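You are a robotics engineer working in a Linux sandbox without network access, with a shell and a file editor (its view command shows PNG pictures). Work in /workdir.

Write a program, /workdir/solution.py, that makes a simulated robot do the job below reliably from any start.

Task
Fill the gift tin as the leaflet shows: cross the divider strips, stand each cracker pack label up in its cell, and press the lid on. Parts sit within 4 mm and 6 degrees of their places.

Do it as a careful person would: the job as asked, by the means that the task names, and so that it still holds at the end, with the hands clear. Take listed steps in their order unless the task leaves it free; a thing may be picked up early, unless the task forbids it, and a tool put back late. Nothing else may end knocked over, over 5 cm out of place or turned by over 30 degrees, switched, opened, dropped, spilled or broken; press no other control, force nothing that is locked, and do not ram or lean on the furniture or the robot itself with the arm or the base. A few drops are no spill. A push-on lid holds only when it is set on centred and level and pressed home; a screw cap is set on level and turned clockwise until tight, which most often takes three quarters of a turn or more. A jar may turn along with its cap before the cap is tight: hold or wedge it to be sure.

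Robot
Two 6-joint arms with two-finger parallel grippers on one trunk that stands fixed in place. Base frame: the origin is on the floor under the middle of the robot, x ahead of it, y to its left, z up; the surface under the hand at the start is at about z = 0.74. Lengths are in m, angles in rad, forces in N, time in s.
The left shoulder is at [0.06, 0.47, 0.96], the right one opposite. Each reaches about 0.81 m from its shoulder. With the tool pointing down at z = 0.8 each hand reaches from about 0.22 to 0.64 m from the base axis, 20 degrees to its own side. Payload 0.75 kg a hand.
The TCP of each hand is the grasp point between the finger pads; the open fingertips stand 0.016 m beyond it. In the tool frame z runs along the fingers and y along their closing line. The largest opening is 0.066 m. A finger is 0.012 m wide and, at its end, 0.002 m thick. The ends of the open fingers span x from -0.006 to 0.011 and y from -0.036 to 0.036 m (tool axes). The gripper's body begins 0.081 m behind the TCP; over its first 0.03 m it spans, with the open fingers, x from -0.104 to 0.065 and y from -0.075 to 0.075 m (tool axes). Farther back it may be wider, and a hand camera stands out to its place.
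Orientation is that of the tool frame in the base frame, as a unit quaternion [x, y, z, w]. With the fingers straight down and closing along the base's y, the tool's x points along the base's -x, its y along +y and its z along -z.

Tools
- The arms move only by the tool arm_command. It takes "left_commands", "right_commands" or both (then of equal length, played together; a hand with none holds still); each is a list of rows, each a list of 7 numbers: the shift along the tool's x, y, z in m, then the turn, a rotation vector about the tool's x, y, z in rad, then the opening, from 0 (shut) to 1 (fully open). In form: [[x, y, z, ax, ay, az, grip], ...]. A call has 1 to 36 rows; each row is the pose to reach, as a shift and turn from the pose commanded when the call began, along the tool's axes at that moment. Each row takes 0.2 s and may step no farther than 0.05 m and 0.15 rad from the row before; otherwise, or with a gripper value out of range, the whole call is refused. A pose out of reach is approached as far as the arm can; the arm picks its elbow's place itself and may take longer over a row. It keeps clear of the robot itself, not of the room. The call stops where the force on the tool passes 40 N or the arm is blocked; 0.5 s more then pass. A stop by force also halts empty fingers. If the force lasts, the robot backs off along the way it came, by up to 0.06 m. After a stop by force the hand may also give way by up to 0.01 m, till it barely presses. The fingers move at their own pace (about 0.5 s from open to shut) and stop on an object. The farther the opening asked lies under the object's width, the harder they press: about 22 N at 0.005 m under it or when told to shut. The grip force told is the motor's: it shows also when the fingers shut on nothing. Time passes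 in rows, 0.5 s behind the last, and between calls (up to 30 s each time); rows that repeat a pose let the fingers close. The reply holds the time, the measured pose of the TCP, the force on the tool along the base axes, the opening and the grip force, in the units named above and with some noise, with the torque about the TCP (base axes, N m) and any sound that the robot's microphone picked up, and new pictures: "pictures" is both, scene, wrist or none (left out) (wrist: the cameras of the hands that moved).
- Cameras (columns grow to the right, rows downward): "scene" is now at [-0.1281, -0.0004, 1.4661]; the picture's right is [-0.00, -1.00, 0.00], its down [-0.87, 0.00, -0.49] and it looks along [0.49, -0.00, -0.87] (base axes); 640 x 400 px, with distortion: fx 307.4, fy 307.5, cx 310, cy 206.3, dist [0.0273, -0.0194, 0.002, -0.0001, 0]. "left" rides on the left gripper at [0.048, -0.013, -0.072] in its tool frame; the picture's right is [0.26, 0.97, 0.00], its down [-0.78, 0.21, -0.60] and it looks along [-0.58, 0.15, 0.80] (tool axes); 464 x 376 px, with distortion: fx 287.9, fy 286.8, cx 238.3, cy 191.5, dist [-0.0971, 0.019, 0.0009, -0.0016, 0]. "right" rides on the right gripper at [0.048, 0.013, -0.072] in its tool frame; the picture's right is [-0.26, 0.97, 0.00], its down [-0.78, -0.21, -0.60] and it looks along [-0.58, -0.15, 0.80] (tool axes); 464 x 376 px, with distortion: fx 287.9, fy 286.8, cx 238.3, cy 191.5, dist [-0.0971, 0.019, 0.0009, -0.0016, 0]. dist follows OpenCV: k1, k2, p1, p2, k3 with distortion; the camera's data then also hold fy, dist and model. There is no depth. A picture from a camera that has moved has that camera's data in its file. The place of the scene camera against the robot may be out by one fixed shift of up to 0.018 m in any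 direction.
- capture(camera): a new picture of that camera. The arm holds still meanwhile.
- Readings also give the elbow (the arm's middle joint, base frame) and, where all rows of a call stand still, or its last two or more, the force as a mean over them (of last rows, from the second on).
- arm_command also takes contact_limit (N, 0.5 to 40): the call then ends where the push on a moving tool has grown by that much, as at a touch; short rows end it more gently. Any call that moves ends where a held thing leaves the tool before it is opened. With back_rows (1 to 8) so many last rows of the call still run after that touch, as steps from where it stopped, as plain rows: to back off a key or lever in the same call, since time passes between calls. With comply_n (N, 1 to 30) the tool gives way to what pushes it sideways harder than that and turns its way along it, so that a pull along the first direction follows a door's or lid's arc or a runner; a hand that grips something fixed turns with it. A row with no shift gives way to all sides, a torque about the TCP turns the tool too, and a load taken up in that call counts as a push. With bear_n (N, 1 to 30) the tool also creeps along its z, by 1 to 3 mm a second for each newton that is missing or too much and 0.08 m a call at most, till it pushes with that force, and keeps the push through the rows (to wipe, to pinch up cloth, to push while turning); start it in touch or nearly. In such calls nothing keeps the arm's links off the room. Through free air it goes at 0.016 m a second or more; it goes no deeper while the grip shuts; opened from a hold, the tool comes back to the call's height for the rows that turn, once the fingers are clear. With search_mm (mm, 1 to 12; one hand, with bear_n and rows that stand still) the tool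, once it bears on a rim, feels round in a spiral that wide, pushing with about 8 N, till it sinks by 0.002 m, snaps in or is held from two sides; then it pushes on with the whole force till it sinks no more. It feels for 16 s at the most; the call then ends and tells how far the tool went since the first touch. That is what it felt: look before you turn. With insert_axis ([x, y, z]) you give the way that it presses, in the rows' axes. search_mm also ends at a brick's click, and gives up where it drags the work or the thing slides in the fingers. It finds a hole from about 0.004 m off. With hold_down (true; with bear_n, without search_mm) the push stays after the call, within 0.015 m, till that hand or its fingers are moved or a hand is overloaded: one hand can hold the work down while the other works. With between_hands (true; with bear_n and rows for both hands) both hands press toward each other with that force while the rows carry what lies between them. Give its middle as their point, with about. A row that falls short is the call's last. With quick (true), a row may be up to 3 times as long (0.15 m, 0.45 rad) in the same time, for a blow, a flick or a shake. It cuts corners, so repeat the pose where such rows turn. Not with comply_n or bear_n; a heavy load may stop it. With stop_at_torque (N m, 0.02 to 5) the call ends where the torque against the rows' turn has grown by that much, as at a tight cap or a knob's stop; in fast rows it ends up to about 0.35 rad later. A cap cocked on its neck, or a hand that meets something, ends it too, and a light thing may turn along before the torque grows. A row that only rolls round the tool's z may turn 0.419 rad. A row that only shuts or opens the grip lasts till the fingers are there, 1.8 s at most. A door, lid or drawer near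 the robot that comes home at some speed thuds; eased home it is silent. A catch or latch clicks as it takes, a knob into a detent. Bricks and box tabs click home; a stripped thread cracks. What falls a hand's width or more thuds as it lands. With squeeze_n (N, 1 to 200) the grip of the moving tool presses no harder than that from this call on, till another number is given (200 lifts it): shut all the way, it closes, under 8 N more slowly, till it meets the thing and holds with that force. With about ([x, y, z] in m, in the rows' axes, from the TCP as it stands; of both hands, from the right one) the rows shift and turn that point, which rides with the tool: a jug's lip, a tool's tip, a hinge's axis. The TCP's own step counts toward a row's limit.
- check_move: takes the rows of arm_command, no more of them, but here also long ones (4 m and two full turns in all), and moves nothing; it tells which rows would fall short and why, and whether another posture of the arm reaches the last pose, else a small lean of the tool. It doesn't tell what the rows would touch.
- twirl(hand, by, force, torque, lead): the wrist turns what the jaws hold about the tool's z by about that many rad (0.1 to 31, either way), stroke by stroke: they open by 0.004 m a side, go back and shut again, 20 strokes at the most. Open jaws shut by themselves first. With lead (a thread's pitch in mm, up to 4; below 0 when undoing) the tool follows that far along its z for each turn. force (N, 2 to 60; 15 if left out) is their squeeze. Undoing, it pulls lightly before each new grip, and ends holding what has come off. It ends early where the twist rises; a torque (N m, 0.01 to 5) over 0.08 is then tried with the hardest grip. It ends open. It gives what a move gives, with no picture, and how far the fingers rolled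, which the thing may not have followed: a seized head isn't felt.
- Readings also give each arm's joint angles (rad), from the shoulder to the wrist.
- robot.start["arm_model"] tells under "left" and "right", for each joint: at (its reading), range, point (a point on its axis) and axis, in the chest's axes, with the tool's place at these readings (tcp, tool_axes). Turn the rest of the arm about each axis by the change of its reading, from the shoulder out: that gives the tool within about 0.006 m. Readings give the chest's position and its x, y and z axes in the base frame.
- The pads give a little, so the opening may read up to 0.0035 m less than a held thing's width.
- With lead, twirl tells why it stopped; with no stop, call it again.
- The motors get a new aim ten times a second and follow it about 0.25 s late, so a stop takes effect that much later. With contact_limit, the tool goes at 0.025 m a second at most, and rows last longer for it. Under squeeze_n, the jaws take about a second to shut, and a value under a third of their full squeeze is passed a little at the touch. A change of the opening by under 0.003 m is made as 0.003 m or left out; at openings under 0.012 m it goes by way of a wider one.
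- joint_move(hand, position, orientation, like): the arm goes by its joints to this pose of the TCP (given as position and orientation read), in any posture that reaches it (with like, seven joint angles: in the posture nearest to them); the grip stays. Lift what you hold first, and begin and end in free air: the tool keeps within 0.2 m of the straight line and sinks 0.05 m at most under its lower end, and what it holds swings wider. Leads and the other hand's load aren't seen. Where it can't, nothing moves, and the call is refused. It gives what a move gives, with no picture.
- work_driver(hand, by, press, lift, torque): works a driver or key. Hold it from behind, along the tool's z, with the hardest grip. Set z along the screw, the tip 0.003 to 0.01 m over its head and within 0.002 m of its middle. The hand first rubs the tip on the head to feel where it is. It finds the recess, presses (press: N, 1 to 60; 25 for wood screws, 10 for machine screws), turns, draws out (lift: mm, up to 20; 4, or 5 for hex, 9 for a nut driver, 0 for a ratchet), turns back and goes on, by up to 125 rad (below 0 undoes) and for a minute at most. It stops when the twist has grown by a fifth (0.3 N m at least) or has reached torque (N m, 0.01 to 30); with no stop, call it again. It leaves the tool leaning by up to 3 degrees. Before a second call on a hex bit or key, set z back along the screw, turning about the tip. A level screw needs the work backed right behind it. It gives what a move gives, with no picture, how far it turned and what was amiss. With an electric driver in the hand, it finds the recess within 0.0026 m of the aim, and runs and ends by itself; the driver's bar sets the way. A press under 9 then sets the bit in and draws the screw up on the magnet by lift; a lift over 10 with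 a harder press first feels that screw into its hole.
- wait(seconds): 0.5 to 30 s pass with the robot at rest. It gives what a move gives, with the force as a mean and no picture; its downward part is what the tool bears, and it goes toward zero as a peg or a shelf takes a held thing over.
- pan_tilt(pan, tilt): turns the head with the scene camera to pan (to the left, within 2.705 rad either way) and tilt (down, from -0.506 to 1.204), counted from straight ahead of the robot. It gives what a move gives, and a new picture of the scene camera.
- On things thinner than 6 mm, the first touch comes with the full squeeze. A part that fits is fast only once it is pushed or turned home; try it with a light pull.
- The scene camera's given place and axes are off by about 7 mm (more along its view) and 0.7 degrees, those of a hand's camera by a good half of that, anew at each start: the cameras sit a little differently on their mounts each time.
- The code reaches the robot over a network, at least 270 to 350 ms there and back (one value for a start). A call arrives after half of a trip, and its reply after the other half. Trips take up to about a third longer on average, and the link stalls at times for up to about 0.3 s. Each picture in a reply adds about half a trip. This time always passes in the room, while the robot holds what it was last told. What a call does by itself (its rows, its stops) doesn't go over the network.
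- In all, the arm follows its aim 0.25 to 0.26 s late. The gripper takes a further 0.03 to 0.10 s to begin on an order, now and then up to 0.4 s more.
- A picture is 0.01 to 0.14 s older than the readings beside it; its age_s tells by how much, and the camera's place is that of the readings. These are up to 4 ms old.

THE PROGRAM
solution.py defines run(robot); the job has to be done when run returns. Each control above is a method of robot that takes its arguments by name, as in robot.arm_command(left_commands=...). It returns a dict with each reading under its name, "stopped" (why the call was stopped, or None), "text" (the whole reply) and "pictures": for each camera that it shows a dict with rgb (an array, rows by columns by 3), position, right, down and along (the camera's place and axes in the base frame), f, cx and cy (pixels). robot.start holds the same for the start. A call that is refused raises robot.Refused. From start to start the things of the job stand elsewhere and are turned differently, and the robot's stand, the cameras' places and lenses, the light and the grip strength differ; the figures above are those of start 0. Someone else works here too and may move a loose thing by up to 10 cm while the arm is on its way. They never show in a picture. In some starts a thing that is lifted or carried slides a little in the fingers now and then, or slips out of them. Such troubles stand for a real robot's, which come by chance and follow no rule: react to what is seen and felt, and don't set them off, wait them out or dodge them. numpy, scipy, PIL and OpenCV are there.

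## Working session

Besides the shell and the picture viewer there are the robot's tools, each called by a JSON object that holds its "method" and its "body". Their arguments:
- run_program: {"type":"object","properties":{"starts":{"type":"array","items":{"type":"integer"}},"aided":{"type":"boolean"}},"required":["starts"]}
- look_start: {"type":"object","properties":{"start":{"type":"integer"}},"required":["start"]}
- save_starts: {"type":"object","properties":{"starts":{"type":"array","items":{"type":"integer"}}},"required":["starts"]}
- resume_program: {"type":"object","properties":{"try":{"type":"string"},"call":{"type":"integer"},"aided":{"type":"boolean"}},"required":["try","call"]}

Start 0 reads:
time: 0.0
left_position: [0.4068, 0.3404, 1.0301]
left_orientation: [0.001, 1.0, 0.004, -0.006]
left_force: [0.0, -0.2, -0.4]
left_torque: [-0.03, -0.07, 0.01]
left_opening: 0.0659
left_grasp_force: 0.1
left_joint angles: [0.36, 0.051, 0.0, 1.611, -0.003, 1.496, 0.358]
left_elbow: [0.13, 0.444, 1.2571]
right_position: [0.2852, -0.0471, 1.0492]
right_orientation: [-0.003, 1.0, -0.007, -0.003]
right_force: [-0.8, -1.4, -0.6]
right_torque: [0.05, -0.06, -0.01]
right_opening: 0.0659
right_grasp_force: 0.0
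right_joint angles: [1.082, 0.457, 0.0, 0.96, 0.0, 1.742, 1.077]
right_elbow: [0.147, -0.3059, 1.203]
chest position: [0.0001, 0.0, 0.9598]
chest axes: [[1.0, 0.0, 0.0], [0.0, 1.0, 0.0], [0.0, 0.0, 1.0]]
head pan, tilt: [-0.005, 1.056]
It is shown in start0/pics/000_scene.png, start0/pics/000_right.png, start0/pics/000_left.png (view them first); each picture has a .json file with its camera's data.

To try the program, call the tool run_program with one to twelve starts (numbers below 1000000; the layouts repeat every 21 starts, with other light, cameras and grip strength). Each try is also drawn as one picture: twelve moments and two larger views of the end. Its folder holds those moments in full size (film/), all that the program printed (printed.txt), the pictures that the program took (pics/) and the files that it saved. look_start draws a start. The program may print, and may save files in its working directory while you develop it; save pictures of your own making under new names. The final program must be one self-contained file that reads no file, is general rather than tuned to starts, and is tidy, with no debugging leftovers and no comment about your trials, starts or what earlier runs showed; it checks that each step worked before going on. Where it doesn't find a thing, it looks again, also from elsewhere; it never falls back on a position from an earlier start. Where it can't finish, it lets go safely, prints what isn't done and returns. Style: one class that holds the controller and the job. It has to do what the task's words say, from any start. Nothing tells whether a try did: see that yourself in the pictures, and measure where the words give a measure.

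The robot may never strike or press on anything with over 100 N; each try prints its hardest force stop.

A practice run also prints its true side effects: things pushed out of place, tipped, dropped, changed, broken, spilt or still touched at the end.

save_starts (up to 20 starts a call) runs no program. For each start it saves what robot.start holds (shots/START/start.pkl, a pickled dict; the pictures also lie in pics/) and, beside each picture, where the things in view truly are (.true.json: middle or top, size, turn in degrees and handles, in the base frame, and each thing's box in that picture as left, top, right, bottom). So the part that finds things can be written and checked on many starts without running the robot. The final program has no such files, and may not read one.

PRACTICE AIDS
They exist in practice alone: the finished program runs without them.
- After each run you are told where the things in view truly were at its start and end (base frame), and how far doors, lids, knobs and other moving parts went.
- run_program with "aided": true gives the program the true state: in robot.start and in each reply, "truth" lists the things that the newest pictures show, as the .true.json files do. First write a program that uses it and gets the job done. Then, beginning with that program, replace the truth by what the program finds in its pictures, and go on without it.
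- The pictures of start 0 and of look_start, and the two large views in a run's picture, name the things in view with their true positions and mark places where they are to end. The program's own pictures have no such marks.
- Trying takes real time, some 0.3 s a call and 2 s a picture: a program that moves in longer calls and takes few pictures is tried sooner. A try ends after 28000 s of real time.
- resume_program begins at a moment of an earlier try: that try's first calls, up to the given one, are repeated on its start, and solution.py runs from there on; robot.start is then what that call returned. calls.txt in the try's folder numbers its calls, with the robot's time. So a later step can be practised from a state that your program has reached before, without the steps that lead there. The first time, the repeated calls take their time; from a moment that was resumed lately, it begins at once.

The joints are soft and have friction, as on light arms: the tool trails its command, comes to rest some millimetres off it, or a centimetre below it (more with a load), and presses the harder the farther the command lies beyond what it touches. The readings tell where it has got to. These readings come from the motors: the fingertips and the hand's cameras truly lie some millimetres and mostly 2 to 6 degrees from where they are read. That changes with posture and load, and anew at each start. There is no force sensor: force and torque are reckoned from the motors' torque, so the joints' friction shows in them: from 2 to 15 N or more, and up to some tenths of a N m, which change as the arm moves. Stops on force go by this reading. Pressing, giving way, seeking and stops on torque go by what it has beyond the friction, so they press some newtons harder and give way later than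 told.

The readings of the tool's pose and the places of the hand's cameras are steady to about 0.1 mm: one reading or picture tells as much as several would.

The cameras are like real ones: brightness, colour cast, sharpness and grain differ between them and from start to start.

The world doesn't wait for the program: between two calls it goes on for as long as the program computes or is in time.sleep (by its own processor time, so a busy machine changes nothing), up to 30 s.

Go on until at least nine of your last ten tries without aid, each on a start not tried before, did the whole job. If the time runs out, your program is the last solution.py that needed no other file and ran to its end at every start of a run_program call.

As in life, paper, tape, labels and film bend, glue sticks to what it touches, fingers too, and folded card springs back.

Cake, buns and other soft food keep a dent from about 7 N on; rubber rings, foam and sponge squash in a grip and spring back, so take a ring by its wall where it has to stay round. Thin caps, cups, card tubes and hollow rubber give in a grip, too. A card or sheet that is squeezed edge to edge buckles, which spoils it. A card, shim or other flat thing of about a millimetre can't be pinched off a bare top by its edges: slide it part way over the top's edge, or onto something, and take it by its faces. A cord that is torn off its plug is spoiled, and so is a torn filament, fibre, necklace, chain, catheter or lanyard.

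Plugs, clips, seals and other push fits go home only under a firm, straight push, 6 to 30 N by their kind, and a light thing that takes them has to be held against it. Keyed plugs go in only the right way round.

```bash
cd /workdir; ls -laR . | head -50; for f in start0/pics/*.json; do echo $f; cat $f; echo; done; nproc; free -g; python3 -c "import cv2, scipy, numpy; print(cv2.__version__, scipy.__version__, numpy.__version__)"
```

```text
.:
total 16
drwxr-xr-x  4 agent agent 4096 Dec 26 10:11 .
drwxr-xr-x 22 root  root  4096 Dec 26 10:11 ..
drwxr-xr-x  2 agent agent 4096 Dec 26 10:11 pics
drwxr-xr-x  3 agent agent 4096 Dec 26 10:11 start0

./pics:
total 8
drwxr-xr-x 2 agent agent 4096 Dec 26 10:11 .
drwxr-xr-x 4 agent agent 4096 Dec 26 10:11 ..

./start0:
total 12
drwxr-xr-x 3 agent agent 4096 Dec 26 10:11 .
drwxr-xr-x 4 agent agent 4096 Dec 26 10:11 ..
drwxr-xr-x 2 agent agent 4096 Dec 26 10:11 pics

./start0/pics:
total 864
drwxr-xr-x 2 agent agent   4096 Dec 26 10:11 .
drwxr-xr-x 3 agent agent   4096 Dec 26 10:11 ..
-rw-r--r-- 1 agent agent    276 Jan  1  1970 000_left.json
-rw-r--r-- 1 agent agent 243915 Jan  1  1970 000_left.png
-rw-r--r-- 1 agent agent    278 Jan  1  1970 000_right.json
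-rw-r--r-- 1 agent agent 234031 Jan  1  1970 000_right.png
-rw-r--r-- 1 agent agent    276 Jan  1  1970 000_scene.json
-rw-r--r-- 1 agent agent 380075 Jan  1  1970 000_scene.png
start0/pics/000_left.json
{"position": [0.3585, 0.3275, 1.1035], "right": [-0.2551, 0.9668, 0.0122], "down": [0.7832, 0.1992, 0.5889], "along": [0.5669, 0.1598, -0.8081], "f": 287.9, "cx": 238.3, "cy": 191.5, "fy": 286.8, "dist": [-0.0971, 0.019, 0.0009, -0.0016, 0], "model": "radial", "age_s": 0.021}
start0/pics/000_right.json
{"position": [0.2382, -0.0341, 1.1211], "right": [0.2514, 0.9677, -0.0146], "down": [0.7811, -0.194, 0.5935], "along": [0.5716, -0.1606, -0.8046], "f": 287.9, "cx": 238.3, "cy": 191.5, "fy": 286.8, "dist": [-0.0971, 0.019, 0.0009, -0.0016, 0], "model": "radial", "age_s": 0.043}
start0/pics/000_scene.json
{"position": [-0.1281, -0.0004, 1.4661], "right": [-0.0044, -1.0, 0.0], "down": [-0.8707, 0.0038, -0.4918], "along": [0.4918, -0.0021, -0.8707], "f": 307.4, "cx": 310.0, "cy": 206.3, "fy": 307.5, "dist": [0.0273, -0.0194, 0.002, -0.0001, 0], "model": "radial", "age_s": 0.047}
2
               total        used        free      shared  buff/cache   available
Mem:               3           0           3           0           0           3
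Swap:              0           0           0
4.12.0 1.16.1 2.3.5
```

View /workdir/start0/pics/000_scene.png

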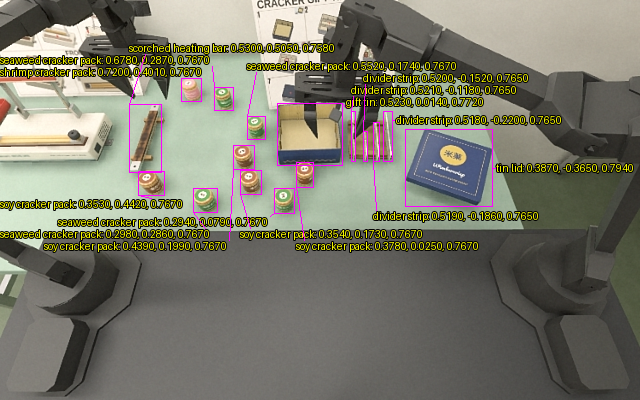

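View /workdir/start0/pics/000_right.png

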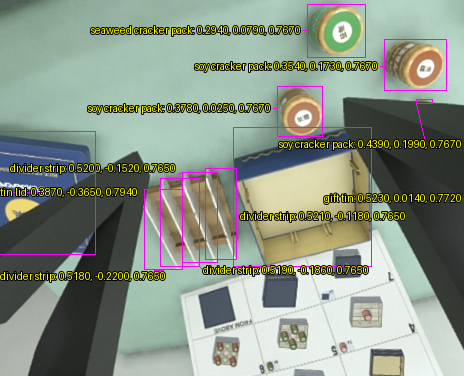

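View /workdir/start0/pics/000_left.png

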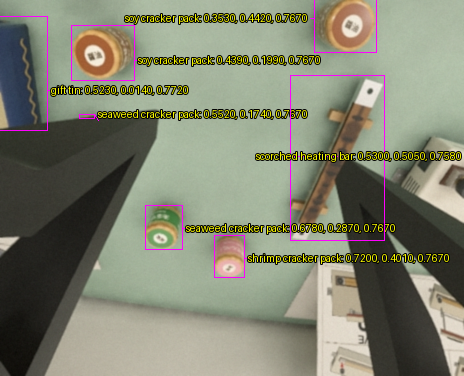

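{"method": "save_starts", "body": {"starts": [0,1,2,3,4,5,6,7,8,9,10,11,12,13,14,15,16,17,18,19]}}

```text
shots/0: start.pkl, pics/000_scene.true.json, pics/000_right.true.json, pics/000_left.true.json
shots/1: start.pkl, pics/000_scene.true.json, pics/000_right.true.json, pics/000_left.true.json
shots/2: start.pkl, pics/000_scene.true.json, pics/000_right.true.json, pics/000_left.true.json
shots/3: start.pkl, pics/000_scene.true.json, pics/000_right.true.json, pics/000_left.true.json
shots/4: start.pkl, pics/000_scene.true.json, pics/000_right.true.json, pics/000_left.true.json
shots/5: start.pkl, pics/000_scene.true.json, pics/000_right.true.json, pics/000_left.true.json
shots/6: start.pkl, pics/000_scene.true.json, pics/000_right.true.json, pics/000_left.true.json
shots/7: start.pkl, pics/000_scene.true.json, pics/000_right.true.json, pics/000_left.true.json
shots/8: start.pkl, pics/000_scene.true.json, pics/000_right.true.json, pics/000_left.true.json
shots/9: start.pkl, pics/000_scene.true.json, pics/000_right.true.json, pics/000_left.true.json
shots/10: start.pkl, pics/000_scene.true.json, pics/000_right.true.json, pics/000_left.true.json
shots/11: start.pkl, pics/000_scene.true.json, pics/000_right.true.json, pics/000_left.true.json
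shots/12: start.pkl, pics/000_scene.true.json, pics/000_right.true.json, pics/000_left.true.json
shots/13: start.pkl, pics/000_scene.true.json, pics/000_right.true.json, pics/000_left.true.json
shots/14: start.pkl, pics/000_scene.true.json, pics/000_right.true.json, pics/000_left.true.json
shots/15: start.pkl, pics/000_scene.true.json, pics/000_right.true.json, pics/000_left.true.json
shots/16: start.pkl, pics/000_scene.true.json, pics/000_right.true.json, pics/000_left.true.json
shots/17: start.pkl, pics/000_scene.true.json, pics/000_right.true.json, pics/000_left.true.json
shots/18: start.pkl, pics/000_scene.true.json, pics/000_right.true.json, pics/000_left.true.json
shots/19: start.pkl, pics/000_scene.true.json, pics/000_right.true.json, pics/000_left.true.json
```

```bash
cd /workdir; ls -R shots/0; cat shots/0/pics/000_scene.true.json; echo; python3 -c "
import pickle
d=pickle.load(open('shots/0/start.pkl','rb'))
for k,v in d.items():
    if k=='pictures':
        for c,p in v.items(): print(c,{a:(b if a!='rgb' else b.shape) for a,b in p.items()})
    else: print(k,':',v)
"
```

```text
shots/0:
pics
start.pkl

shots/0/pics:
000_left.json
000_left.png
000_left.true.json
000_right.json
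000_right.png
000_right.true.json
000_scene.json
000_scene.png
000_scene.true.json
{"time_s": 0.0, "things": [{"name": "gift tin", "centre": [0.523, 0.014, 0.772], "size": [0.179, 0.179, 0.064], "yaw": -88.0, "tilt": 0, "foot_top_z": [0.74, 0.804], "box": [277, 103, 342, 165]}, {"name": "divider strip", "centre": [0.521, -0.118, 0.765], "size": [0.172, 0.034, 0.002], "yaw": -2.0, "tilt": 90, "foot_top_z": [0.748, 0.782], "box": [351, 111, 355, 161]}, {"name": "divider strip", "centre": [0.52, -0.152, 0.765], "size": [0.172, 0.034, 0.002], "yaw": -2.0, "tilt": 90, "foot_top_z": [0.748, 0.782], "box": [363, 131, 367, 161]}, {"name": "divider strip", "centre": [0.519, -0.186, 0.765], "size": [0.172, 0.034, 0.002], "yaw": -2.0, "tilt": 90, "foot_top_z": [0.748, 0.782], "box": [373, 122, 379, 161]}, {"name": "divider strip", "centre": [0.518, -0.22, 0.765], "size": [0.172, 0.034, 0.002], "yaw": -2.0, "tilt": 90, "foot_top_z": [0.748, 0.782], "box": [383, 111, 392, 161]}, {"name": "seaweed cracker pack", "centre": [0.294, 0.079, 0.767], "size": [0.049, 0.049, 0.054], "yaw": 13.0, "tilt": 0, "foot_top_z": [0.74, 0.794], "box": [274, 188, 294, 213]}, {"name": "soy cracker pack", "centre": [0.354, 0.173, 0.767], "size": [0.049, 0.049, 0.054], "yaw": 73.0, "tilt": 0, "foot_top_z": [0.74, 0.794], "box": [240, 170, 261, 194]}, {"name": "soy cracker pack", "centre": [0.353, 0.442, 0.767], "size": [0.049, 0.049, 0.054], "yaw": 82.0, "tilt": 0, "foot_top_z": [0.74, 0.794], "box": [138, 171, 164, 195]}, {"name": "soy cracker pack", "centre": [0.378, 0.025, 0.767], "size": [0.049, 0.049, 0.054], "yaw": -82.0, "tilt": 0, "foot_top_z": [0.74, 0.794], "box": [296, 162, 313, 187]}, {"name": "seaweed cracker pack", "centre": [0.298, 0.286, 0.767], "size": [0.049, 0.049, 0.054], "yaw": -118.0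, "tilt": 0, "foot_top_z": [0.74, 0.794], "box": [193, 188, 217, 212]}, {"name": "shrimp cracker pack", "centre": [0.72, 0.401, 0.767], "size": [0.049, 0.049, 0.054], "yaw": 162.0, "tilt": 0, "foot_top_z": [0.74, 0.794], "box": [181, 78, 201, 101]}, {"name": "seaweed cracker pack", "centre": [0.552, 0.174, 0.767], "size": [0.049, 0.049, 0.054], "yaw": 128.0, "tilt": 0, "foot_top_z": [0.74, 0.794], "box": [247, 116, 265, 139]}, {"name": "seaweed cracker pack", "centre": [0.678, 0.287, 0.767], "size": [0.049, 0.049, 0.054], "yaw": 52.0, "tilt": 0, "foot_top_z": [0.74, 0.794], "box": [214, 87, 233, 110]}, {"name": "soy cracker pack", "centre": [0.439, 0.199, 0.767], "size": [0.049, 0.049, 0.054], "yaw": 114.0, "tilt": 0, "foot_top_z": [0.74, 0.794], "box": [233, 145, 254, 169]}, {"name": "tin lid", "centre": [0.387, -0.365, 0.794], "size": [0.186, 0.186, 0.017], "yaw": -115.0, "tilt": 0, "foot_top_z": [0.786, 0.803], "box": [405, 129, 492, 206]}, {"name": "scorched heating bar", "centre": [0.53, 0.505, 0.758], "size": [0.26, 0.024, 0.012], "yaw": 0.0, "tilt": 0, "foot_top_z": [0.752, 0.764], "box": [129, 104, 161, 172]}]}
stopped : None
text : time: 0.0
left_position: [0.4068, 0.3404, 1.0301]
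left_orientation: [0.001, 1.0, 0.004, -0.006]
left_force: [0.0, -0.2, -0.4]
left_torque: [-0.03, -0.07, 0.01]
left_opening: 0.0659
left_grasp_force: 0.1
left_joint angles: [0.36, 0.051, 0.0, 1.611, -0.003, 1.496, 0.358]
left_elbow: [0.13, 0.444, 1.2571]
right_position: [0.2852, -0.0471, 1.0492]
right_orientation: [-0.003, 1.0, -0.007, -0.003]
right_force: [-0.8, -1.4, -0.6]
right_torque: [0.05, -0.06, -0.01]
right_opening: 0.0659
right_grasp_force: 0.0
right_joint angles: [1.082, 0.457, 0.0, 0.96, 0.0, 1.742, 1.077]
right_elbow: [0.147, -0.3059, 1.203]
chest position: [0.0001, 0.0, 0.9598]
chest axes: [[1.0, 0.0, 0.0], [0.0, 1.0, 0.0], [0.0, 0.0, 1.0]]
head pan, tilt: [-0.005, 1.056]
time : 0.0
left_position : [0.4068, 0.3404, 1.0301]
left_orientation : [0.001, 1.0, 0.004, -0.006]
left_force : [0.0, -0.2, -0.4]
left_torque : [-0.03, -0.07, 0.01]
left_opening : 0.0659
left_grasp_force : 0.1
left_joint angles : [0.36, 0.051, 0.0, 1.611, -0.003, 1.496, 0.358]
left_elbow : [0.13, 0.444, 1.2571]
right_position : [0.2852, -0.0471, 1.0492]
right_orientation : [-0.003, 1.0, -0.007, -0.003]
right_force : [-0.8, -1.4, -0.6]
right_torque : [0.05, -0.06, -0.01]
right_opening : 0.0659
right_grasp_force : 0.0
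right_joint angles : [1.082, 0.457, 0.0, 0.96, 0.0, 1.742, 1.077]
right_elbow : [0.147, -0.3059, 1.203]
chest position : [0.0001, 0.0, 0.9598]
chest axes : [[1.0, 0.0, 0.0], [0.0, 1.0, 0.0], [0.0, 0.0, 1.0]]
head pan, tilt : [-0.005, 1.056]
scene {'position': array([-1.2810e-01, -4.0000e-04,  1.4661e+00]), 'right': array([-0.0044, -1.    ,  0.    ]), 'down': array([-0.8707,  0.0038, -0.4918]), 'along': array([ 0.4918, -0.0021, -0.8707]), 'f': 307.4, 'cx': 310.0, 'cy': 206.3, 'fy': 307.5, 'dist': array([ 0.0273, -0.0194,  0.002 , -0.0001,  0.    ]), 'model': 'radial', 'age_s': 0.047, 'rgb': (400, 640, 3)}
right {'position': array([ 0.2382, -0.0341,  1.1211]), 'right': array([ 0.2514,  0.9677, -0.0146]), 'down': array([ 0.7811, -0.194 ,  0.5935]), 'along': array([ 0.5716, -0.1606, -0.8046]), 'f': 287.9, 'cx': 238.3, 'cy': 191.5, 'fy': 286.8, 'dist': array([-0.0971,  0.019 ,  0.0009, -0.0016,  0.    ]), 'model': 'radial', 'age_s': 0.043, 'rgb': (376, 464, 3)}
left {'position': array([0.3585, 0.3275, 1.1035]), 'right': array([-0.2551,  0.9668,  0.0122]), 'down': array([0.7832, 0.1992, 0.5889]), 'along': array([ 0.5669,  0.1598, -0.8081]), 'f': 287.9, 'cx': 238.3, 'cy': 191.5, 'fy': 286.8, 'dist': array([-0.0971,  0.019 ,  0.0009, -0.0016,  0.    ]), 'model': 'radial', 'age_s': 0.021, 'rgb': (376, 464, 3)}
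arm_model : {'left': {'at': [0.35936, 0.05027, 0.0, 1.61042, -0.00297, 1.49627, 0.35779], 'range': [[-3.05433, 3.05433], [-1.81514, 1.22173], [0.0, 0.0], [0.03491, 3.10669], [-3.05433, 3.05433], [-1.8326, 2.19911], [-3.05433, 3.05433]], 'point': [[0.06, 0.47, -0.048], [0.06, 0.47, 0.0], [0.06, 0.47, 0.0], [0.1298, 0.4438, 0.2966], [0.3162, 0.3737, 0.2787], [0.4095, 0.3387, 0.2697], [0.4081, 0.3395, 0.165]], 'axis': [[0.0, 0.0, -1.0], [0.3517, 0.9361, 0.0], [0.0, 0.0, 0.0], [0.3517, 0.9361, 0.0], [-0.9323, 0.3503, 0.0898], [0.352, 0.936, 0.003], [0.0133, -0.0082, 0.9999]], 'slides': [False, False, False, False, False, False, False], 'tcp': [0.4069, 0.3403, 0.07], 'tool_axes': [[-0.9999, 0.001, 0.0125], [0.0011, 1.0, 0.0082], [-0.0125, 0.0082, -0.9999]]}, 'right': {'at': [1.08176, 0.45763, 0.0, 0.95906, 0.00052, 1.74097, 1.07652], 'range': [[-3.05433, 3.05433], [-1.81514, 1.22173], [0.0, 0.0], [0.03491, 3.10669], [-3.05433, 3.05433], [-1.8326, 2.19911], [-3.05433, 3.05433]], 'point': [[0.06, -0.47, -0.048], [0.06, -0.47, 0.0], [0.06, -0.47, 0.0], [0.1473, -0.3058, 0.2428], [0.2402, -0.1314, 0.2735], [0.2866, -0.0441, 0.2889], [0.2858, -0.0456, 0.1842]], 'axis': [[0.0, 0.0, 1.0], [-0.8828, 0.4697, 0.0], [0.0, 0.0, 0.0], [-0.8828, 0.4697, 0.0], [0.4642, 0.8723, 0.1535], [-0.8828, 0.4697, 0.0005], [-0.008, -0.0139, -0.9999]], 'slides': [False, False, False, False, False, False, False], 'tcp': [0.2851, -0.0469, 0.0892], 'tool_axes': [[-1.0, -0.0045, 0.0073], [-0.0046, 0.9999, -0.0139], [-0.0072, -0.0139, -0.9999]]}}
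```

{"method": "save_starts", "body": {"starts": [20,21,22,23,24,25,26,27,28,29,30,31,32,33,34,35,36,37,38,39]}}

```text
shots/20: start.pkl, pics/000_scene.true.json, pics/000_right.true.json, pics/000_left.true.json
shots/21: start.pkl, pics/000_scene.true.json, pics/000_right.true.json, pics/000_left.true.json
shots/22: start.pkl, pics/000_scene.true.json, pics/000_right.true.json, pics/000_left.true.json
shots/23: start.pkl, pics/000_scene.true.json, pics/000_right.true.json, pics/000_left.true.json
shots/24: start.pkl, pics/000_scene.true.json, pics/000_right.true.json, pics/000_left.true.json
shots/25: start.pkl, pics/000_scene.true.json, pics/000_right.true.json, pics/000_left.true.json
shots/26: start.pkl, pics/000_scene.true.json, pics/000_right.true.json, pics/000_left.true.json
shots/27: start.pkl, pics/000_scene.true.json, pics/000_right.true.json, pics/000_left.true.json
shots/28: start.pkl, pics/000_scene.true.json, pics/000_right.true.json, pics/000_left.true.json
shots/29: start.pkl, pics/000_scene.true.json, pics/000_right.true.json, pics/000_left.true.json
shots/30: start.pkl, pics/000_scene.true.json, pics/000_right.true.json, pics/000_left.true.json
shots/31: start.pkl, pics/000_scene.true.json, pics/000_right.true.json, pics/000_left.true.json
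shots/32: start.pkl, pics/000_scene.true.json, pics/000_right.true.json, pics/000_left.true.json
shots/33: start.pkl, pics/000_scene.true.json, pics/000_right.true.json, pics/000_left.true.json
shots/34: start.pkl, pics/000_scene.true.json, pics/000_right.true.json, pics/000_left.true.json
shots/35: start.pkl, pics/000_scene.true.json, pics/000_right.true.json, pics/000_left.true.json
shots/36: start.pkl, pics/000_scene.true.json, pics/000_right.true.json, pics/000_left.true.json
shots/37: start.pkl, pics/000_scene.true.json, pics/000_right.true.json, pics/000_left.true.json
shots/38: start.pkl, pics/000_scene.true.json, pics/000_right.true.json, pics/000_left.true.json
shots/39: start.pkl, pics/000_scene.true.json, pics/000_right.true.json, pics/000_left.true.json
```

```bash
cd /workdir; mkdir -p tmp; cat > tmp/mont.py <<'E'
import pickle, numpy as np, cv2, sys
from PIL import Image
ims=[]
for s in range(21):
    d=pickle.load(open(f'shots/{s}/start.pkl','rb'))
    im=d['pictures']['scene']['rgb'][:260].copy()
    cv2.putText(im,str(s),(5,250),0,0.8,(255,0,0),2)
    ims.append(im)
ims+= [np.zeros_like(ims[0])]*3
for k in range(3):
    g=ims[k*8:k*8+8]
    Image.fromarray(np.vstack([np.hstack(g[i:i+2]) for i in range(0,8,2)])).save(f'tmp/m{k}.png')
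E
python3 tmp/mont.py
python3 - <<'E'
import json
for s in range(21):
    t={}
    for c in ['scene','left','right']:
        for x in json.load(open(f'/workdir/shots/{s}/pics/000_{c}.true.json'))['things']:
            t[(x['name'],tuple(x['centre']))]=x
    print('---',s)
    print('; '.join(f"{k[0].replace(' cracker pack','')} {x['centre']} {x['yaw']}" + (f" {x['size']}" if 'pack' not in k[0] else '') for k,x in sorted(t.items())))
E
```

```text
--- 0
divider strip [0.518, -0.22, 0.765] -2.0 [0.172, 0.034, 0.002]; divider strip [0.519, -0.186, 0.765] -2.0 [0.172, 0.034, 0.002]; divider strip [0.52, -0.152, 0.765] -2.0 [0.172, 0.034, 0.002]; divider strip [0.521, -0.118, 0.765] -2.0 [0.172, 0.034, 0.002]; gift tin [0.523, 0.014, 0.772] -88.0 [0.179, 0.179, 0.064]; scorched heating bar [0.53, 0.505, 0.758] 0.0 [0.26, 0.024, 0.012]; seaweed [0.294, 0.079, 0.767] 13.0; seaweed [0.298, 0.286, 0.767] -118.0; seaweed [0.552, 0.174, 0.767] 128.0; seaweed [0.678, 0.287, 0.767] 52.0; shrimp [0.72, 0.401, 0.767] 162.0; soy [0.353, 0.442, 0.767] 82.0; soy [0.354, 0.173, 0.767] 73.0; soy [0.378, 0.025, 0.767] -82.0; soy [0.439, 0.199, 0.767] 114.0; tin lid [0.387, -0.365, 0.794] -115.0 [0.186, 0.186, 0.017]
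--- 1
divider strip [0.544, -0.11, 0.765] 2.0 [0.172, 0.034, 0.002]; divider strip [0.546, -0.144, 0.765] 2.0 [0.172, 0.034, 0.002]; divider strip [0.547, -0.178, 0.765] 2.0 [0.172, 0.034, 0.002]; divider strip [0.549, -0.212, 0.765] 2.0 [0.172, 0.034, 0.002]; gift tin [0.515, 0.04, 0.772] -89.0 [0.179, 0.179, 0.064]; seaweed [0.478, 0.193, 0.767] -167.0; seaweed [0.546, 0.376, 0.767] -170.0; seaweed [0.564, 0.182, 0.767] -69.0; seaweed [0.653, -0.056, 0.767] 89.0; shrimp [0.556, 0.292, 0.767] -139.0; soy [0.35, 0.149, 0.767] -107.0; soy [0.416, 0.275, 0.767] 15.0; soy [0.634, 0.273, 0.767] 88.0; soy [0.654, 0.357, 0.767] -47.0; strip rack [0.546, -0.161, 0.749] -88.0 [0.124, 0.14, 0.018]; tin lid [0.427, -0.349, 0.794] -87.0 [0.186, 0.186, 0.017]
--- 2
divider strip [0.502, -0.088, 0.765] 2.0 [0.172, 0.034, 0.002]; divider strip [0.503, -0.122, 0.765] 2.0 [0.172, 0.034, 0.002]; divider strip [0.504, -0.156, 0.765] 2.0 [0.172, 0.034, 0.002]; divider strip [0.505, -0.19, 0.765] 2.0 [0.172, 0.034, 0.002]; gift tin [0.484, 0.036, 0.772] -90.0 [0.179, 0.179, 0.064]; seaweed [0.311, 0.073, 0.767] -180.0; seaweed [0.456, 0.184, 0.767] -112.0; seaweed [0.572, 0.182, 0.767] -167.0; seaweed [0.643, 0.281, 0.767] -175.0; shrimp [0.609, 0.356, 0.767] 104.0; soy [0.365, 0.238, 0.767] 138.0; soy [0.472, 0.326, 0.767] 49.0; soy [0.658, 0.177, 0.767] -7.0; soy [0.708, 0.363, 0.767] 105.0; strip rack [0.503, -0.139, 0.749] -88.0 [0.124, 0.14, 0.018]; tin lid [0.517, -0.341, 0.794] -82.0 [0.186, 0.186, 0.017]
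--- 3
divider strip [0.425, -0.339, 0.765] -1.0 [0.172, 0.034, 0.002]; divider strip [0.426, -0.305, 0.765] -1.0 [0.172, 0.034, 0.002]; divider strip [0.427, -0.271, 0.765] -1.0 [0.172, 0.034, 0.002]; divider strip [0.427, -0.237, 0.765] -1.0 [0.172, 0.034, 0.002]; gift tin [0.51, -0.07, 0.772] -90.0 [0.179, 0.179, 0.064]; seaweed [0.378, 0.131, 0.767] 151.0; seaweed [0.478, 0.191, 0.767] -2.0; seaweed [0.578, 0.208, 0.767] 135.0; seaweed [0.625, 0.085, 0.767] -106.0; shrimp [0.748, 0.263, 0.767] -170.0; soy [0.335, -0.027, 0.767] 130.0; soy [0.409, 0.274, 0.767] -112.0; soy [0.626, -0.221, 0.767] -98.0; soy [0.672, 0.173, 0.767] 175.0; strip rack [0.426, -0.288, 0.749] -91.0 [0.124, 0.14, 0.018]; tin lid [0.426, -0.494, 0.794] -69.0 [0.186, 0.186, 0.017]
--- 4
divider strip [0.557, -0.22, 0.765] 1.0 [0.172, 0.034, 0.002]; divider strip [0.558, -0.254, 0.765] 1.0 [0.172, 0.034, 0.002]; divider strip [0.559, -0.288, 0.765] 1.0 [0.172, 0.034, 0.002]; divider strip [0.56, -0.322, 0.765] 1.0 [0.172, 0.034, 0.002]; gift tin [0.555, -0.091, 0.772] -89.0 [0.179, 0.179, 0.064]; seaweed [0.224, -0.001, 0.767] -74.0; seaweed [0.375, 0.182, 0.767] -163.0; seaweed [0.533, 0.195, 0.767] 176.0; seaweed [0.576, 0.088, 0.767] 153.0; shrimp [0.524, 0.313, 0.767] 69.0; soy [0.272, 0.289, 0.767] -143.0; soy [0.414, 0.092, 0.767] -52.0; soy [0.496, 0.074, 0.767] -12.0; soy [0.711, 0.193, 0.767] -9.0; strip rack [0.558, -0.271, 0.749] -89.0 [0.124, 0.14, 0.018]; tin lid [0.488, -0.478, 0.794] -100.0 [0.186, 0.186, 0.017]
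--- 5
divider strip [0.52, -0.135, 0.765] 4.0 [0.172, 0.034, 0.002]; divider strip [0.522, -0.169, 0.765] 4.0 [0.172, 0.034, 0.002]; divider strip [0.524, -0.203, 0.765] 4.0 [0.172, 0.034, 0.002]; divider strip [0.526, -0.237, 0.765] 4.0 [0.172, 0.034, 0.002]; gift tin [0.378, -0.005, 0.772] -93.0 [0.179, 0.179, 0.064]; scorched heating bar [0.53, 0.505, 0.758] 0.0 [0.26, 0.024, 0.012]; seaweed [0.386, 0.294, 0.767] -110.0; seaweed [0.597, -0.071, 0.767] -61.0; seaweed [0.648, 0.132, 0.767] -179.0; seaweed [0.712, 0.239, 0.767] 156.0; shrimp [0.52, 0.103, 0.767] 107.0; soy [0.34, 0.201, 0.767] 139.0; soy [0.433, 0.182, 0.767] 23.0; soy [0.527, 0.188, 0.767] 48.0; soy [0.631, 0.282, 0.767] 13.0; tin lid [0.392, -0.387, 0.794] -61.0 [0.186, 0.186, 0.017]
--- 6
divider strip [0.406, -0.123, 0.765] 8.0 [0.172, 0.034, 0.002]; divider strip [0.411, -0.157, 0.765] 8.0 [0.172, 0.034, 0.002]; divider strip [0.415, -0.19, 0.765] 8.0 [0.172, 0.034, 0.002]; divider strip [0.42, -0.224, 0.765] 8.0 [0.172, 0.034, 0.002]; gift tin [0.509, 0.008, 0.772] -91.0 [0.179, 0.179, 0.064]; seaweed [0.301, -0.016, 0.767] 11.0; seaweed [0.442, 0.276, 0.767] -76.0; seaweed [0.546, 0.389, 0.767] 71.0; seaweed [0.551, 0.299, 0.767] 176.0; shrimp [0.46, 0.398, 0.767] -131.0; soy [0.231, 0.293, 0.767] -10.0; soy [0.438, 0.197, 0.767] 74.0; soy [0.534, 0.159, 0.767] 44.0; soy [0.681, 0.336, 0.767] 6.0; strip rack [0.413, -0.173, 0.749] -82.0 [0.124, 0.14, 0.018]; tin lid [0.437, -0.369, 0.794] -102.0 [0.186, 0.186, 0.017]
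--- 7
divider strip [0.498, -0.311, 0.765] -1.0 [0.172, 0.034, 0.002]; divider strip [0.499, -0.277, 0.765] -1.0 [0.172, 0.034, 0.002]; divider strip [0.499, -0.243, 0.765] -1.0 [0.172, 0.034, 0.002]; divider strip [0.499, -0.209, 0.765] -1.0 [0.172, 0.034, 0.002]; gift tin [0.564, -0.071, 0.772] -14.0 [0.179, 0.179, 0.064]; seaweed [0.36, -0.1, 0.767] 146.0; seaweed [0.418, 0.094, 0.767] -63.0; seaweed [0.529, 0.152, 0.767] 14.0; seaweed [0.671, 0.252, 0.767] 54.0; shrimp [0.432, 0.321, 0.767] -93.0; soy [0.324, 0.254, 0.767] 67.0; soy [0.391, 0.011, 0.767] 149.0; soy [0.433, 0.24, 0.767] 179.0; soy [0.558, 0.234, 0.767] -159.0; strip rack [0.499, -0.26, 0.749] -91.0 [0.124, 0.14, 0.018]; tin lid [0.507, -0.459, 0.794] -84.0 [0.186, 0.186, 0.017]
--- 8
divider strip [0.544, -0.309, 0.765] -2.0 [0.172, 0.034, 0.002]; divider strip [0.546, -0.275, 0.765] -2.0 [0.172, 0.034, 0.002]; divider strip [0.547, -0.241, 0.765] -2.0 [0.172, 0.034, 0.002]; divider strip [0.548, -0.207, 0.765] -2.0 [0.172, 0.034, 0.002]; gift tin [0.518, -0.082, 0.772] -85.0 [0.179, 0.179, 0.064]; scorched heating bar [0.53, 0.405, 0.758] 0.0 [0.26, 0.024, 0.012]; seaweed [0.458, 0.262, 0.767] 169.0; seaweed [0.473, 0.065, 0.767] 91.0; seaweed [0.589, 0.143, 0.767] -2.0; seaweed [0.703, 0.25, 0.767] -22.0; shrimp [0.508, 0.159, 0.767] 144.0; soy [0.292, 0.279, 0.767] 122.0; soy [0.358, 0.161, 0.767] 128.0; soy [0.359, 0.03, 0.767] 116.0; soy [0.613, 0.247, 0.767] -143.0; tin lid [0.403, -0.434, 0.794] -94.0 [0.186, 0.186, 0.017]
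--- 9
divider strip [0.562, -0.293, 0.765] -1.0 [0.172, 0.034, 0.002]; divider strip [0.563, -0.259, 0.765] -1.0 [0.172, 0.034, 0.002]; divider strip [0.563, -0.225, 0.765] -1.0 [0.172, 0.034, 0.002]; divider strip [0.564, -0.191, 0.765] -1.0 [0.172, 0.034, 0.002]; gift tin [0.51, -0.07, 0.772] -90.0 [0.179, 0.179, 0.064]; seaweed [0.366, -0.255, 0.767] -13.0; seaweed [0.374, 0.077, 0.767] -8.0; seaweed [0.545, 0.099, 0.767] 174.0; seaweed [0.626, 0.104, 0.767] 125.0; shrimp [0.452, 0.261, 0.767] -138.0; soy [0.294, 0.008, 0.767] -77.0; soy [0.331, 0.167, 0.767] 52.0; soy [0.585, 0.214, 0.767] -178.0; soy [0.694, 0.215, 0.767] 43.0; strip rack [0.563, -0.242, 0.749] -91.0 [0.124, 0.14, 0.018]; tin lid [0.571, -0.433, 0.794] -87.0 [0.186, 0.186, 0.017]
--- 10
divider strip [0.395, -0.199, 0.765] 8.0 [0.172, 0.034, 0.002]; divider strip [0.4, -0.233, 0.765] 8.0 [0.172, 0.034, 0.002]; divider strip [0.405, -0.266, 0.765] 8.0 [0.172, 0.034, 0.002]; divider strip [0.41, -0.3, 0.765] 8.0 [0.172, 0.034, 0.002]; gift tin [0.497, -0.066, 0.772] -87.0 [0.179, 0.179, 0.064]; seaweed [0.336, -0.018, 0.767] -15.0; seaweed [0.411, 0.286, 0.767] 71.0; seaweed [0.495, 0.282, 0.767] -128.0; seaweed [0.542, 0.094, 0.767] -104.0; shrimp [0.308, 0.185, 0.767] 3.0; soy [0.357, 0.07, 0.767] -106.0; soy [0.395, 0.164, 0.767] 10.0; soy [0.606, 0.299, 0.767] 42.0; soy [0.652, 0.01, 0.767] -167.0; strip rack [0.403, -0.249, 0.749] -82.0 [0.124, 0.14, 0.018]; tin lid [0.461, -0.465, 0.794] -82.0 [0.186, 0.186, 0.017]
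--- 11
divider strip [0.606, -0.268, 0.765] 2.0 [0.172, 0.034, 0.002]; divider strip [0.607, -0.302, 0.765] 2.0 [0.172, 0.034, 0.002]; divider strip [0.608, -0.336, 0.765] 2.0 [0.172, 0.034, 0.002]; divider strip [0.61, -0.37, 0.765] 2.0 [0.172, 0.034, 0.002]; gift tin [0.603, -0.132, 0.772] -95.0 [0.179, 0.179, 0.064]; new heating bar [0.53, 0.63, 0.801] -90.0 [0.26, 0.024, 0.012]; seaweed [0.413, -0.065, 0.767] -129.0; seaweed [0.415, -0.21, 0.767] -6.0; seaweed [0.609, 0.159, 0.767] -44.0; seaweed [0.627, 0.078, 0.767] -169.0; shrimp [0.444, 0.206, 0.767] -153.0; soy [0.286, -0.065, 0.767] -66.0; soy [0.333, 0.178, 0.767] -81.0; soy [0.582, 0.246, 0.767] -7.0; soy [0.704, 0.218, 0.767] 121.0; tin lid [0.541, -0.495, 0.794] -87.0 [0.186, 0.186, 0.017]
--- 12
divider strip [0.461, -0.199, 0.765] -9.0 [0.172, 0.034, 0.002]; divider strip [0.467, -0.165, 0.765] -9.0 [0.172, 0.034, 0.002]; divider strip [0.472, -0.132, 0.765] -9.0 [0.172, 0.034, 0.002]; divider strip [0.478, -0.098, 0.765] -9.0 [0.172, 0.034, 0.002]; gift tin [0.534, 0.096, 0.772] -90.0 [0.179, 0.179, 0.064]; seaweed [0.295, 0.453, 0.767] 78.0; seaweed [0.314, 0.027, 0.767] -131.0; seaweed [0.317, 0.356, 0.767] 4.0; seaweed [0.612, -0.115, 0.767] -8.0; shrimp [0.301, 0.153, 0.767] 13.0; soy [0.394, 0.38, 0.767] -8.0; soy [0.556, 0.441, 0.767] -95.0; soy [0.576, 0.257, 0.767] -120.0; soy [0.601, 0.341, 0.767] 11.0; strip rack [0.469, -0.148, 0.749] -99.0 [0.124, 0.14, 0.018]; tin lid [0.58, -0.34, 0.794] -93.0 [0.186, 0.186, 0.017]
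--- 13
divider strip [0.506, -0.224, 0.765] 0.0 [0.172, 0.034, 0.002]; divider strip [0.506, -0.19, 0.765] 0.0 [0.172, 0.034, 0.002]; divider strip [0.506, -0.156, 0.765] 0.0 [0.172, 0.034, 0.002]; divider strip [0.506, -0.122, 0.765] 0.0 [0.172, 0.034, 0.002]; gift tin [0.467, 0.016, 0.772] -88.0 [0.179, 0.179, 0.064]; scorched heating bar [0.53, 0.505, 0.758] 0.0 [0.26, 0.024, 0.012]; seaweed [0.364, 0.247, 0.767] 49.0; seaweed [0.469, 0.183, 0.767] -19.0; seaweed [0.479, 0.272, 0.767] 104.0; seaweed [0.569, 0.248, 0.767] -2.0; shrimp [0.511, 0.377, 0.767] 44.0; soy [0.24, 0.081, 0.767] 91.0; soy [0.381, 0.422, 0.767] -30.0; soy [0.627, 0.388, 0.767] 173.0; soy [0.726, 0.283, 0.767] 79.0; tin lid [0.389, -0.347, 0.794] -88.0 [0.186, 0.186, 0.017]
--- 14
divider strip [0.466, -0.23, 0.765] 9.0 [0.172, 0.034, 0.002]; divider strip [0.472, -0.264, 0.765] 9.0 [0.172, 0.034, 0.002]; divider strip [0.478, -0.298, 0.765] 9.0 [0.172, 0.034, 0.002]; divider strip [0.483, -0.331, 0.765] 9.0 [0.172, 0.034, 0.002]; gift tin [0.51, -0.081, 0.772] 81.0 [0.179, 0.179, 0.064]; seaweed [0.381, 0.279, 0.767] -121.0; seaweed [0.436, 0.07, 0.767] -100.0; seaweed [0.56, 0.08, 0.767] 124.0; seaweed [0.572, 0.273, 0.767] 82.0; shrimp [0.342, 0.15, 0.767] 108.0; soy [0.351, -0.134, 0.767] -24.0; soy [0.478, 0.154, 0.767] 87.0; soy [0.612, 0.17, 0.767] -146.0; soy [0.708, 0.165, 0.767] -156.0; strip rack [0.475, -0.281, 0.749] -81.0 [0.124, 0.14, 0.018]; tin lid [0.513, -0.466, 0.794] -83.0 [0.186, 0.186, 0.017]
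--- 15
divider strip [0.56, -0.266, 0.765] 0.0 [0.172, 0.034, 0.002]; divider strip [0.56, -0.232, 0.765] 0.0 [0.172, 0.034, 0.002]; divider strip [0.56, -0.198, 0.765] 0.0 [0.172, 0.034, 0.002]; divider strip [0.56, -0.164, 0.765] 0.0 [0.172, 0.034, 0.002]; gift tin [0.602, -0.048, 0.772] 90.0 [0.179, 0.179, 0.064]; scorched heating bar [0.58, 0.455, 0.758] 0.0 [0.26, 0.024, 0.012]; seaweed [0.41, 0.018, 0.767] -81.0; seaweed [0.429, 0.274, 0.767] -53.0; seaweed [0.599, 0.344, 0.767] 73.0; seaweed [0.625, 0.133, 0.767] 160.0; shrimp [0.57, 0.229, 0.767] 71.0; soy [0.322, 0.105, 0.767] -102.0; soy [0.371, 0.375, 0.767] 164.0; soy [0.431, 0.157, 0.767] 15.0; soy [0.724, 0.176, 0.767] 0.0; tin lid [0.481, -0.396, 0.794] -100.0 [0.186, 0.186, 0.017]
--- 16
divider strip [0.411, -0.008, 0.765] 12.0 [0.172, 0.034, 0.002]; divider strip [0.417, -0.042, 0.765] 12.0 [0.172, 0.034, 0.002]; divider strip [0.424, -0.075, 0.765] 12.0 [0.172, 0.034, 0.002]; divider strip [0.431, -0.108, 0.765] 12.0 [0.172, 0.034, 0.002]; gift tin [0.515, 0.144, 0.772] -87.0 [0.179, 0.179, 0.064]; seaweed [0.262, 0.151, 0.767] 26.0; seaweed [0.343, 0.086, 0.767] 116.0; seaweed [0.464, 0.476, 0.767] -3.0; seaweed [0.658, 0.165, 0.767] 2.0; shrimp [0.255, 0.482, 0.767] -74.0; soy [0.519, 0.35, 0.767] -128.0; soy [0.567, 0.522, 0.767] -141.0; soy [0.615, 0.303, 0.767] 45.0; soy [0.677, 0.464, 0.767] 143.0; strip rack [0.421, -0.058, 0.749] -78.0 [0.124, 0.14, 0.018]; tin lid [0.594, -0.286, 0.794] -53.0 [0.186, 0.186, 0.017]
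--- 17
divider strip [0.53, -0.282, 0.765] -19.0 [0.172, 0.034, 0.002]; divider strip [0.541, -0.25, 0.765] -19.0 [0.172, 0.034, 0.002]; divider strip [0.552, -0.218, 0.765] -19.0 [0.172, 0.034, 0.002]; divider strip [0.563, -0.185, 0.765] -19.0 [0.172, 0.034, 0.002]; gift tin [0.481, -0.042, 0.772] -89.0 [0.179, 0.179, 0.064]; seaweed [0.4, 0.336, 0.767] -89.0; seaweed [0.482, 0.156, 0.767] 37.0; seaweed [0.624, 0.111, 0.767] 117.0; seaweed [0.653, -0.071, 0.767] -24.0; shrimp [0.582, 0.215, 0.767] 19.0; soy [0.262, 0.138, 0.767] -76.0; soy [0.272, -0.053, 0.767] -55.0; soy [0.552, 0.32, 0.767] 17.0; soy [0.706, 0.207, 0.767] -112.0; strip rack [0.547, -0.234, 0.749] -109.0 [0.124, 0.14, 0.018]; tin lid [0.453, -0.446, 0.794] -86.0 [0.186, 0.186, 0.017]
--- 18
divider strip [0.523, -0.199, 0.765] -6.0 [0.172, 0.034, 0.002]; divider strip [0.527, -0.165, 0.765] -6.0 [0.172, 0.034, 0.002]; divider strip [0.53, -0.131, 0.765] -6.0 [0.172, 0.034, 0.002]; divider strip [0.534, -0.098, 0.765] -6.0 [0.172, 0.034, 0.002]; gift tin [0.51, 0.03, 0.772] -90.0 [0.179, 0.179, 0.064]; seaweed [0.302, 0.214, 0.767] 163.0; seaweed [0.352, 0.334, 0.767] 68.0; seaweed [0.431, 0.331, 0.767] 82.0; seaweed [0.616, 0.17, 0.767] 131.0; shrimp [0.51, 0.391, 0.767] 123.0; soy [0.435, 0.186, 0.767] 94.0; soy [0.526, 0.27, 0.767] 141.0; soy [0.64, 0.401, 0.767] 67.0; soy [0.675, 0.048, 0.767] -87.0; strip rack [0.529, -0.148, 0.749] -96.0 [0.124, 0.14, 0.018]; tin lid [0.569, -0.35, 0.794] -109.0 [0.186, 0.186, 0.017]
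--- 19
divider strip [0.513, -0.157, 0.765] 18.0 [0.172, 0.034, 0.002]; divider strip [0.523, -0.19, 0.765] 18.0 [0.172, 0.034, 0.002]; divider strip [0.534, -0.222, 0.765] 18.0 [0.172, 0.034, 0.002]; divider strip [0.544, -0.254, 0.765] 18.0 [0.172, 0.034, 0.002]; gift tin [0.51, -0.02, 0.772] -90.0 [0.179, 0.179, 0.064]; seaweed [0.364, 0.311, 0.767] -116.0; seaweed [0.465, 0.354, 0.767] 105.0; seaweed [0.664, -0.046, 0.767] -4.0; seaweed [0.685, 0.254, 0.767] -5.0; shrimp [0.426, 0.12, 0.767] 101.0; soy [0.288, 0.164, 0.767] -21.0; soy [0.515, 0.235, 0.767] -84.0; soy [0.547, 0.161, 0.767] -3.0; soy [0.639, 0.377, 0.767] -3.0; strip rack [0.529, -0.206, 0.749] -72.0 [0.124, 0.14, 0.018]; tin lid [0.481, -0.451, 0.794] -121.0 [0.186, 0.186, 0.017]
--- 20
divider strip [0.449, -0.347, 0.765] -18.0 [0.172, 0.034, 0.002]; divider strip [0.459, -0.314, 0.765] -18.0 [0.172, 0.034, 0.002]; divider strip [0.469, -0.282, 0.765] -18.0 [0.172, 0.034, 0.002]; divider strip [0.48, -0.249, 0.765] -18.0 [0.172, 0.034, 0.002]; gift tin [0.496, -0.065, 0.772] 88.0 [0.179, 0.179, 0.064]; seaweed [0.47, 0.088, 0.767] 158.0; seaweed [0.562, 0.085, 0.767] -136.0; seaweed [0.653, 0.014, 0.767] 80.0; seaweed [0.736, 0.253, 0.767] 162.0; shrimp [0.425, 0.194, 0.767] 175.0; soy [0.299, 0.106, 0.767] 37.0; soy [0.333, -0.211, 0.767] 86.0; soy [0.339, -0.023, 0.767] -77.0; soy [0.475, 0.327, 0.767] 105.0; strip rack [0.464, -0.298, 0.749] -108.0 [0.124, 0.14, 0.018]; tin lid [0.569, -0.49, 0.794] -89.0 [0.186, 0.186, 0.017]
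```

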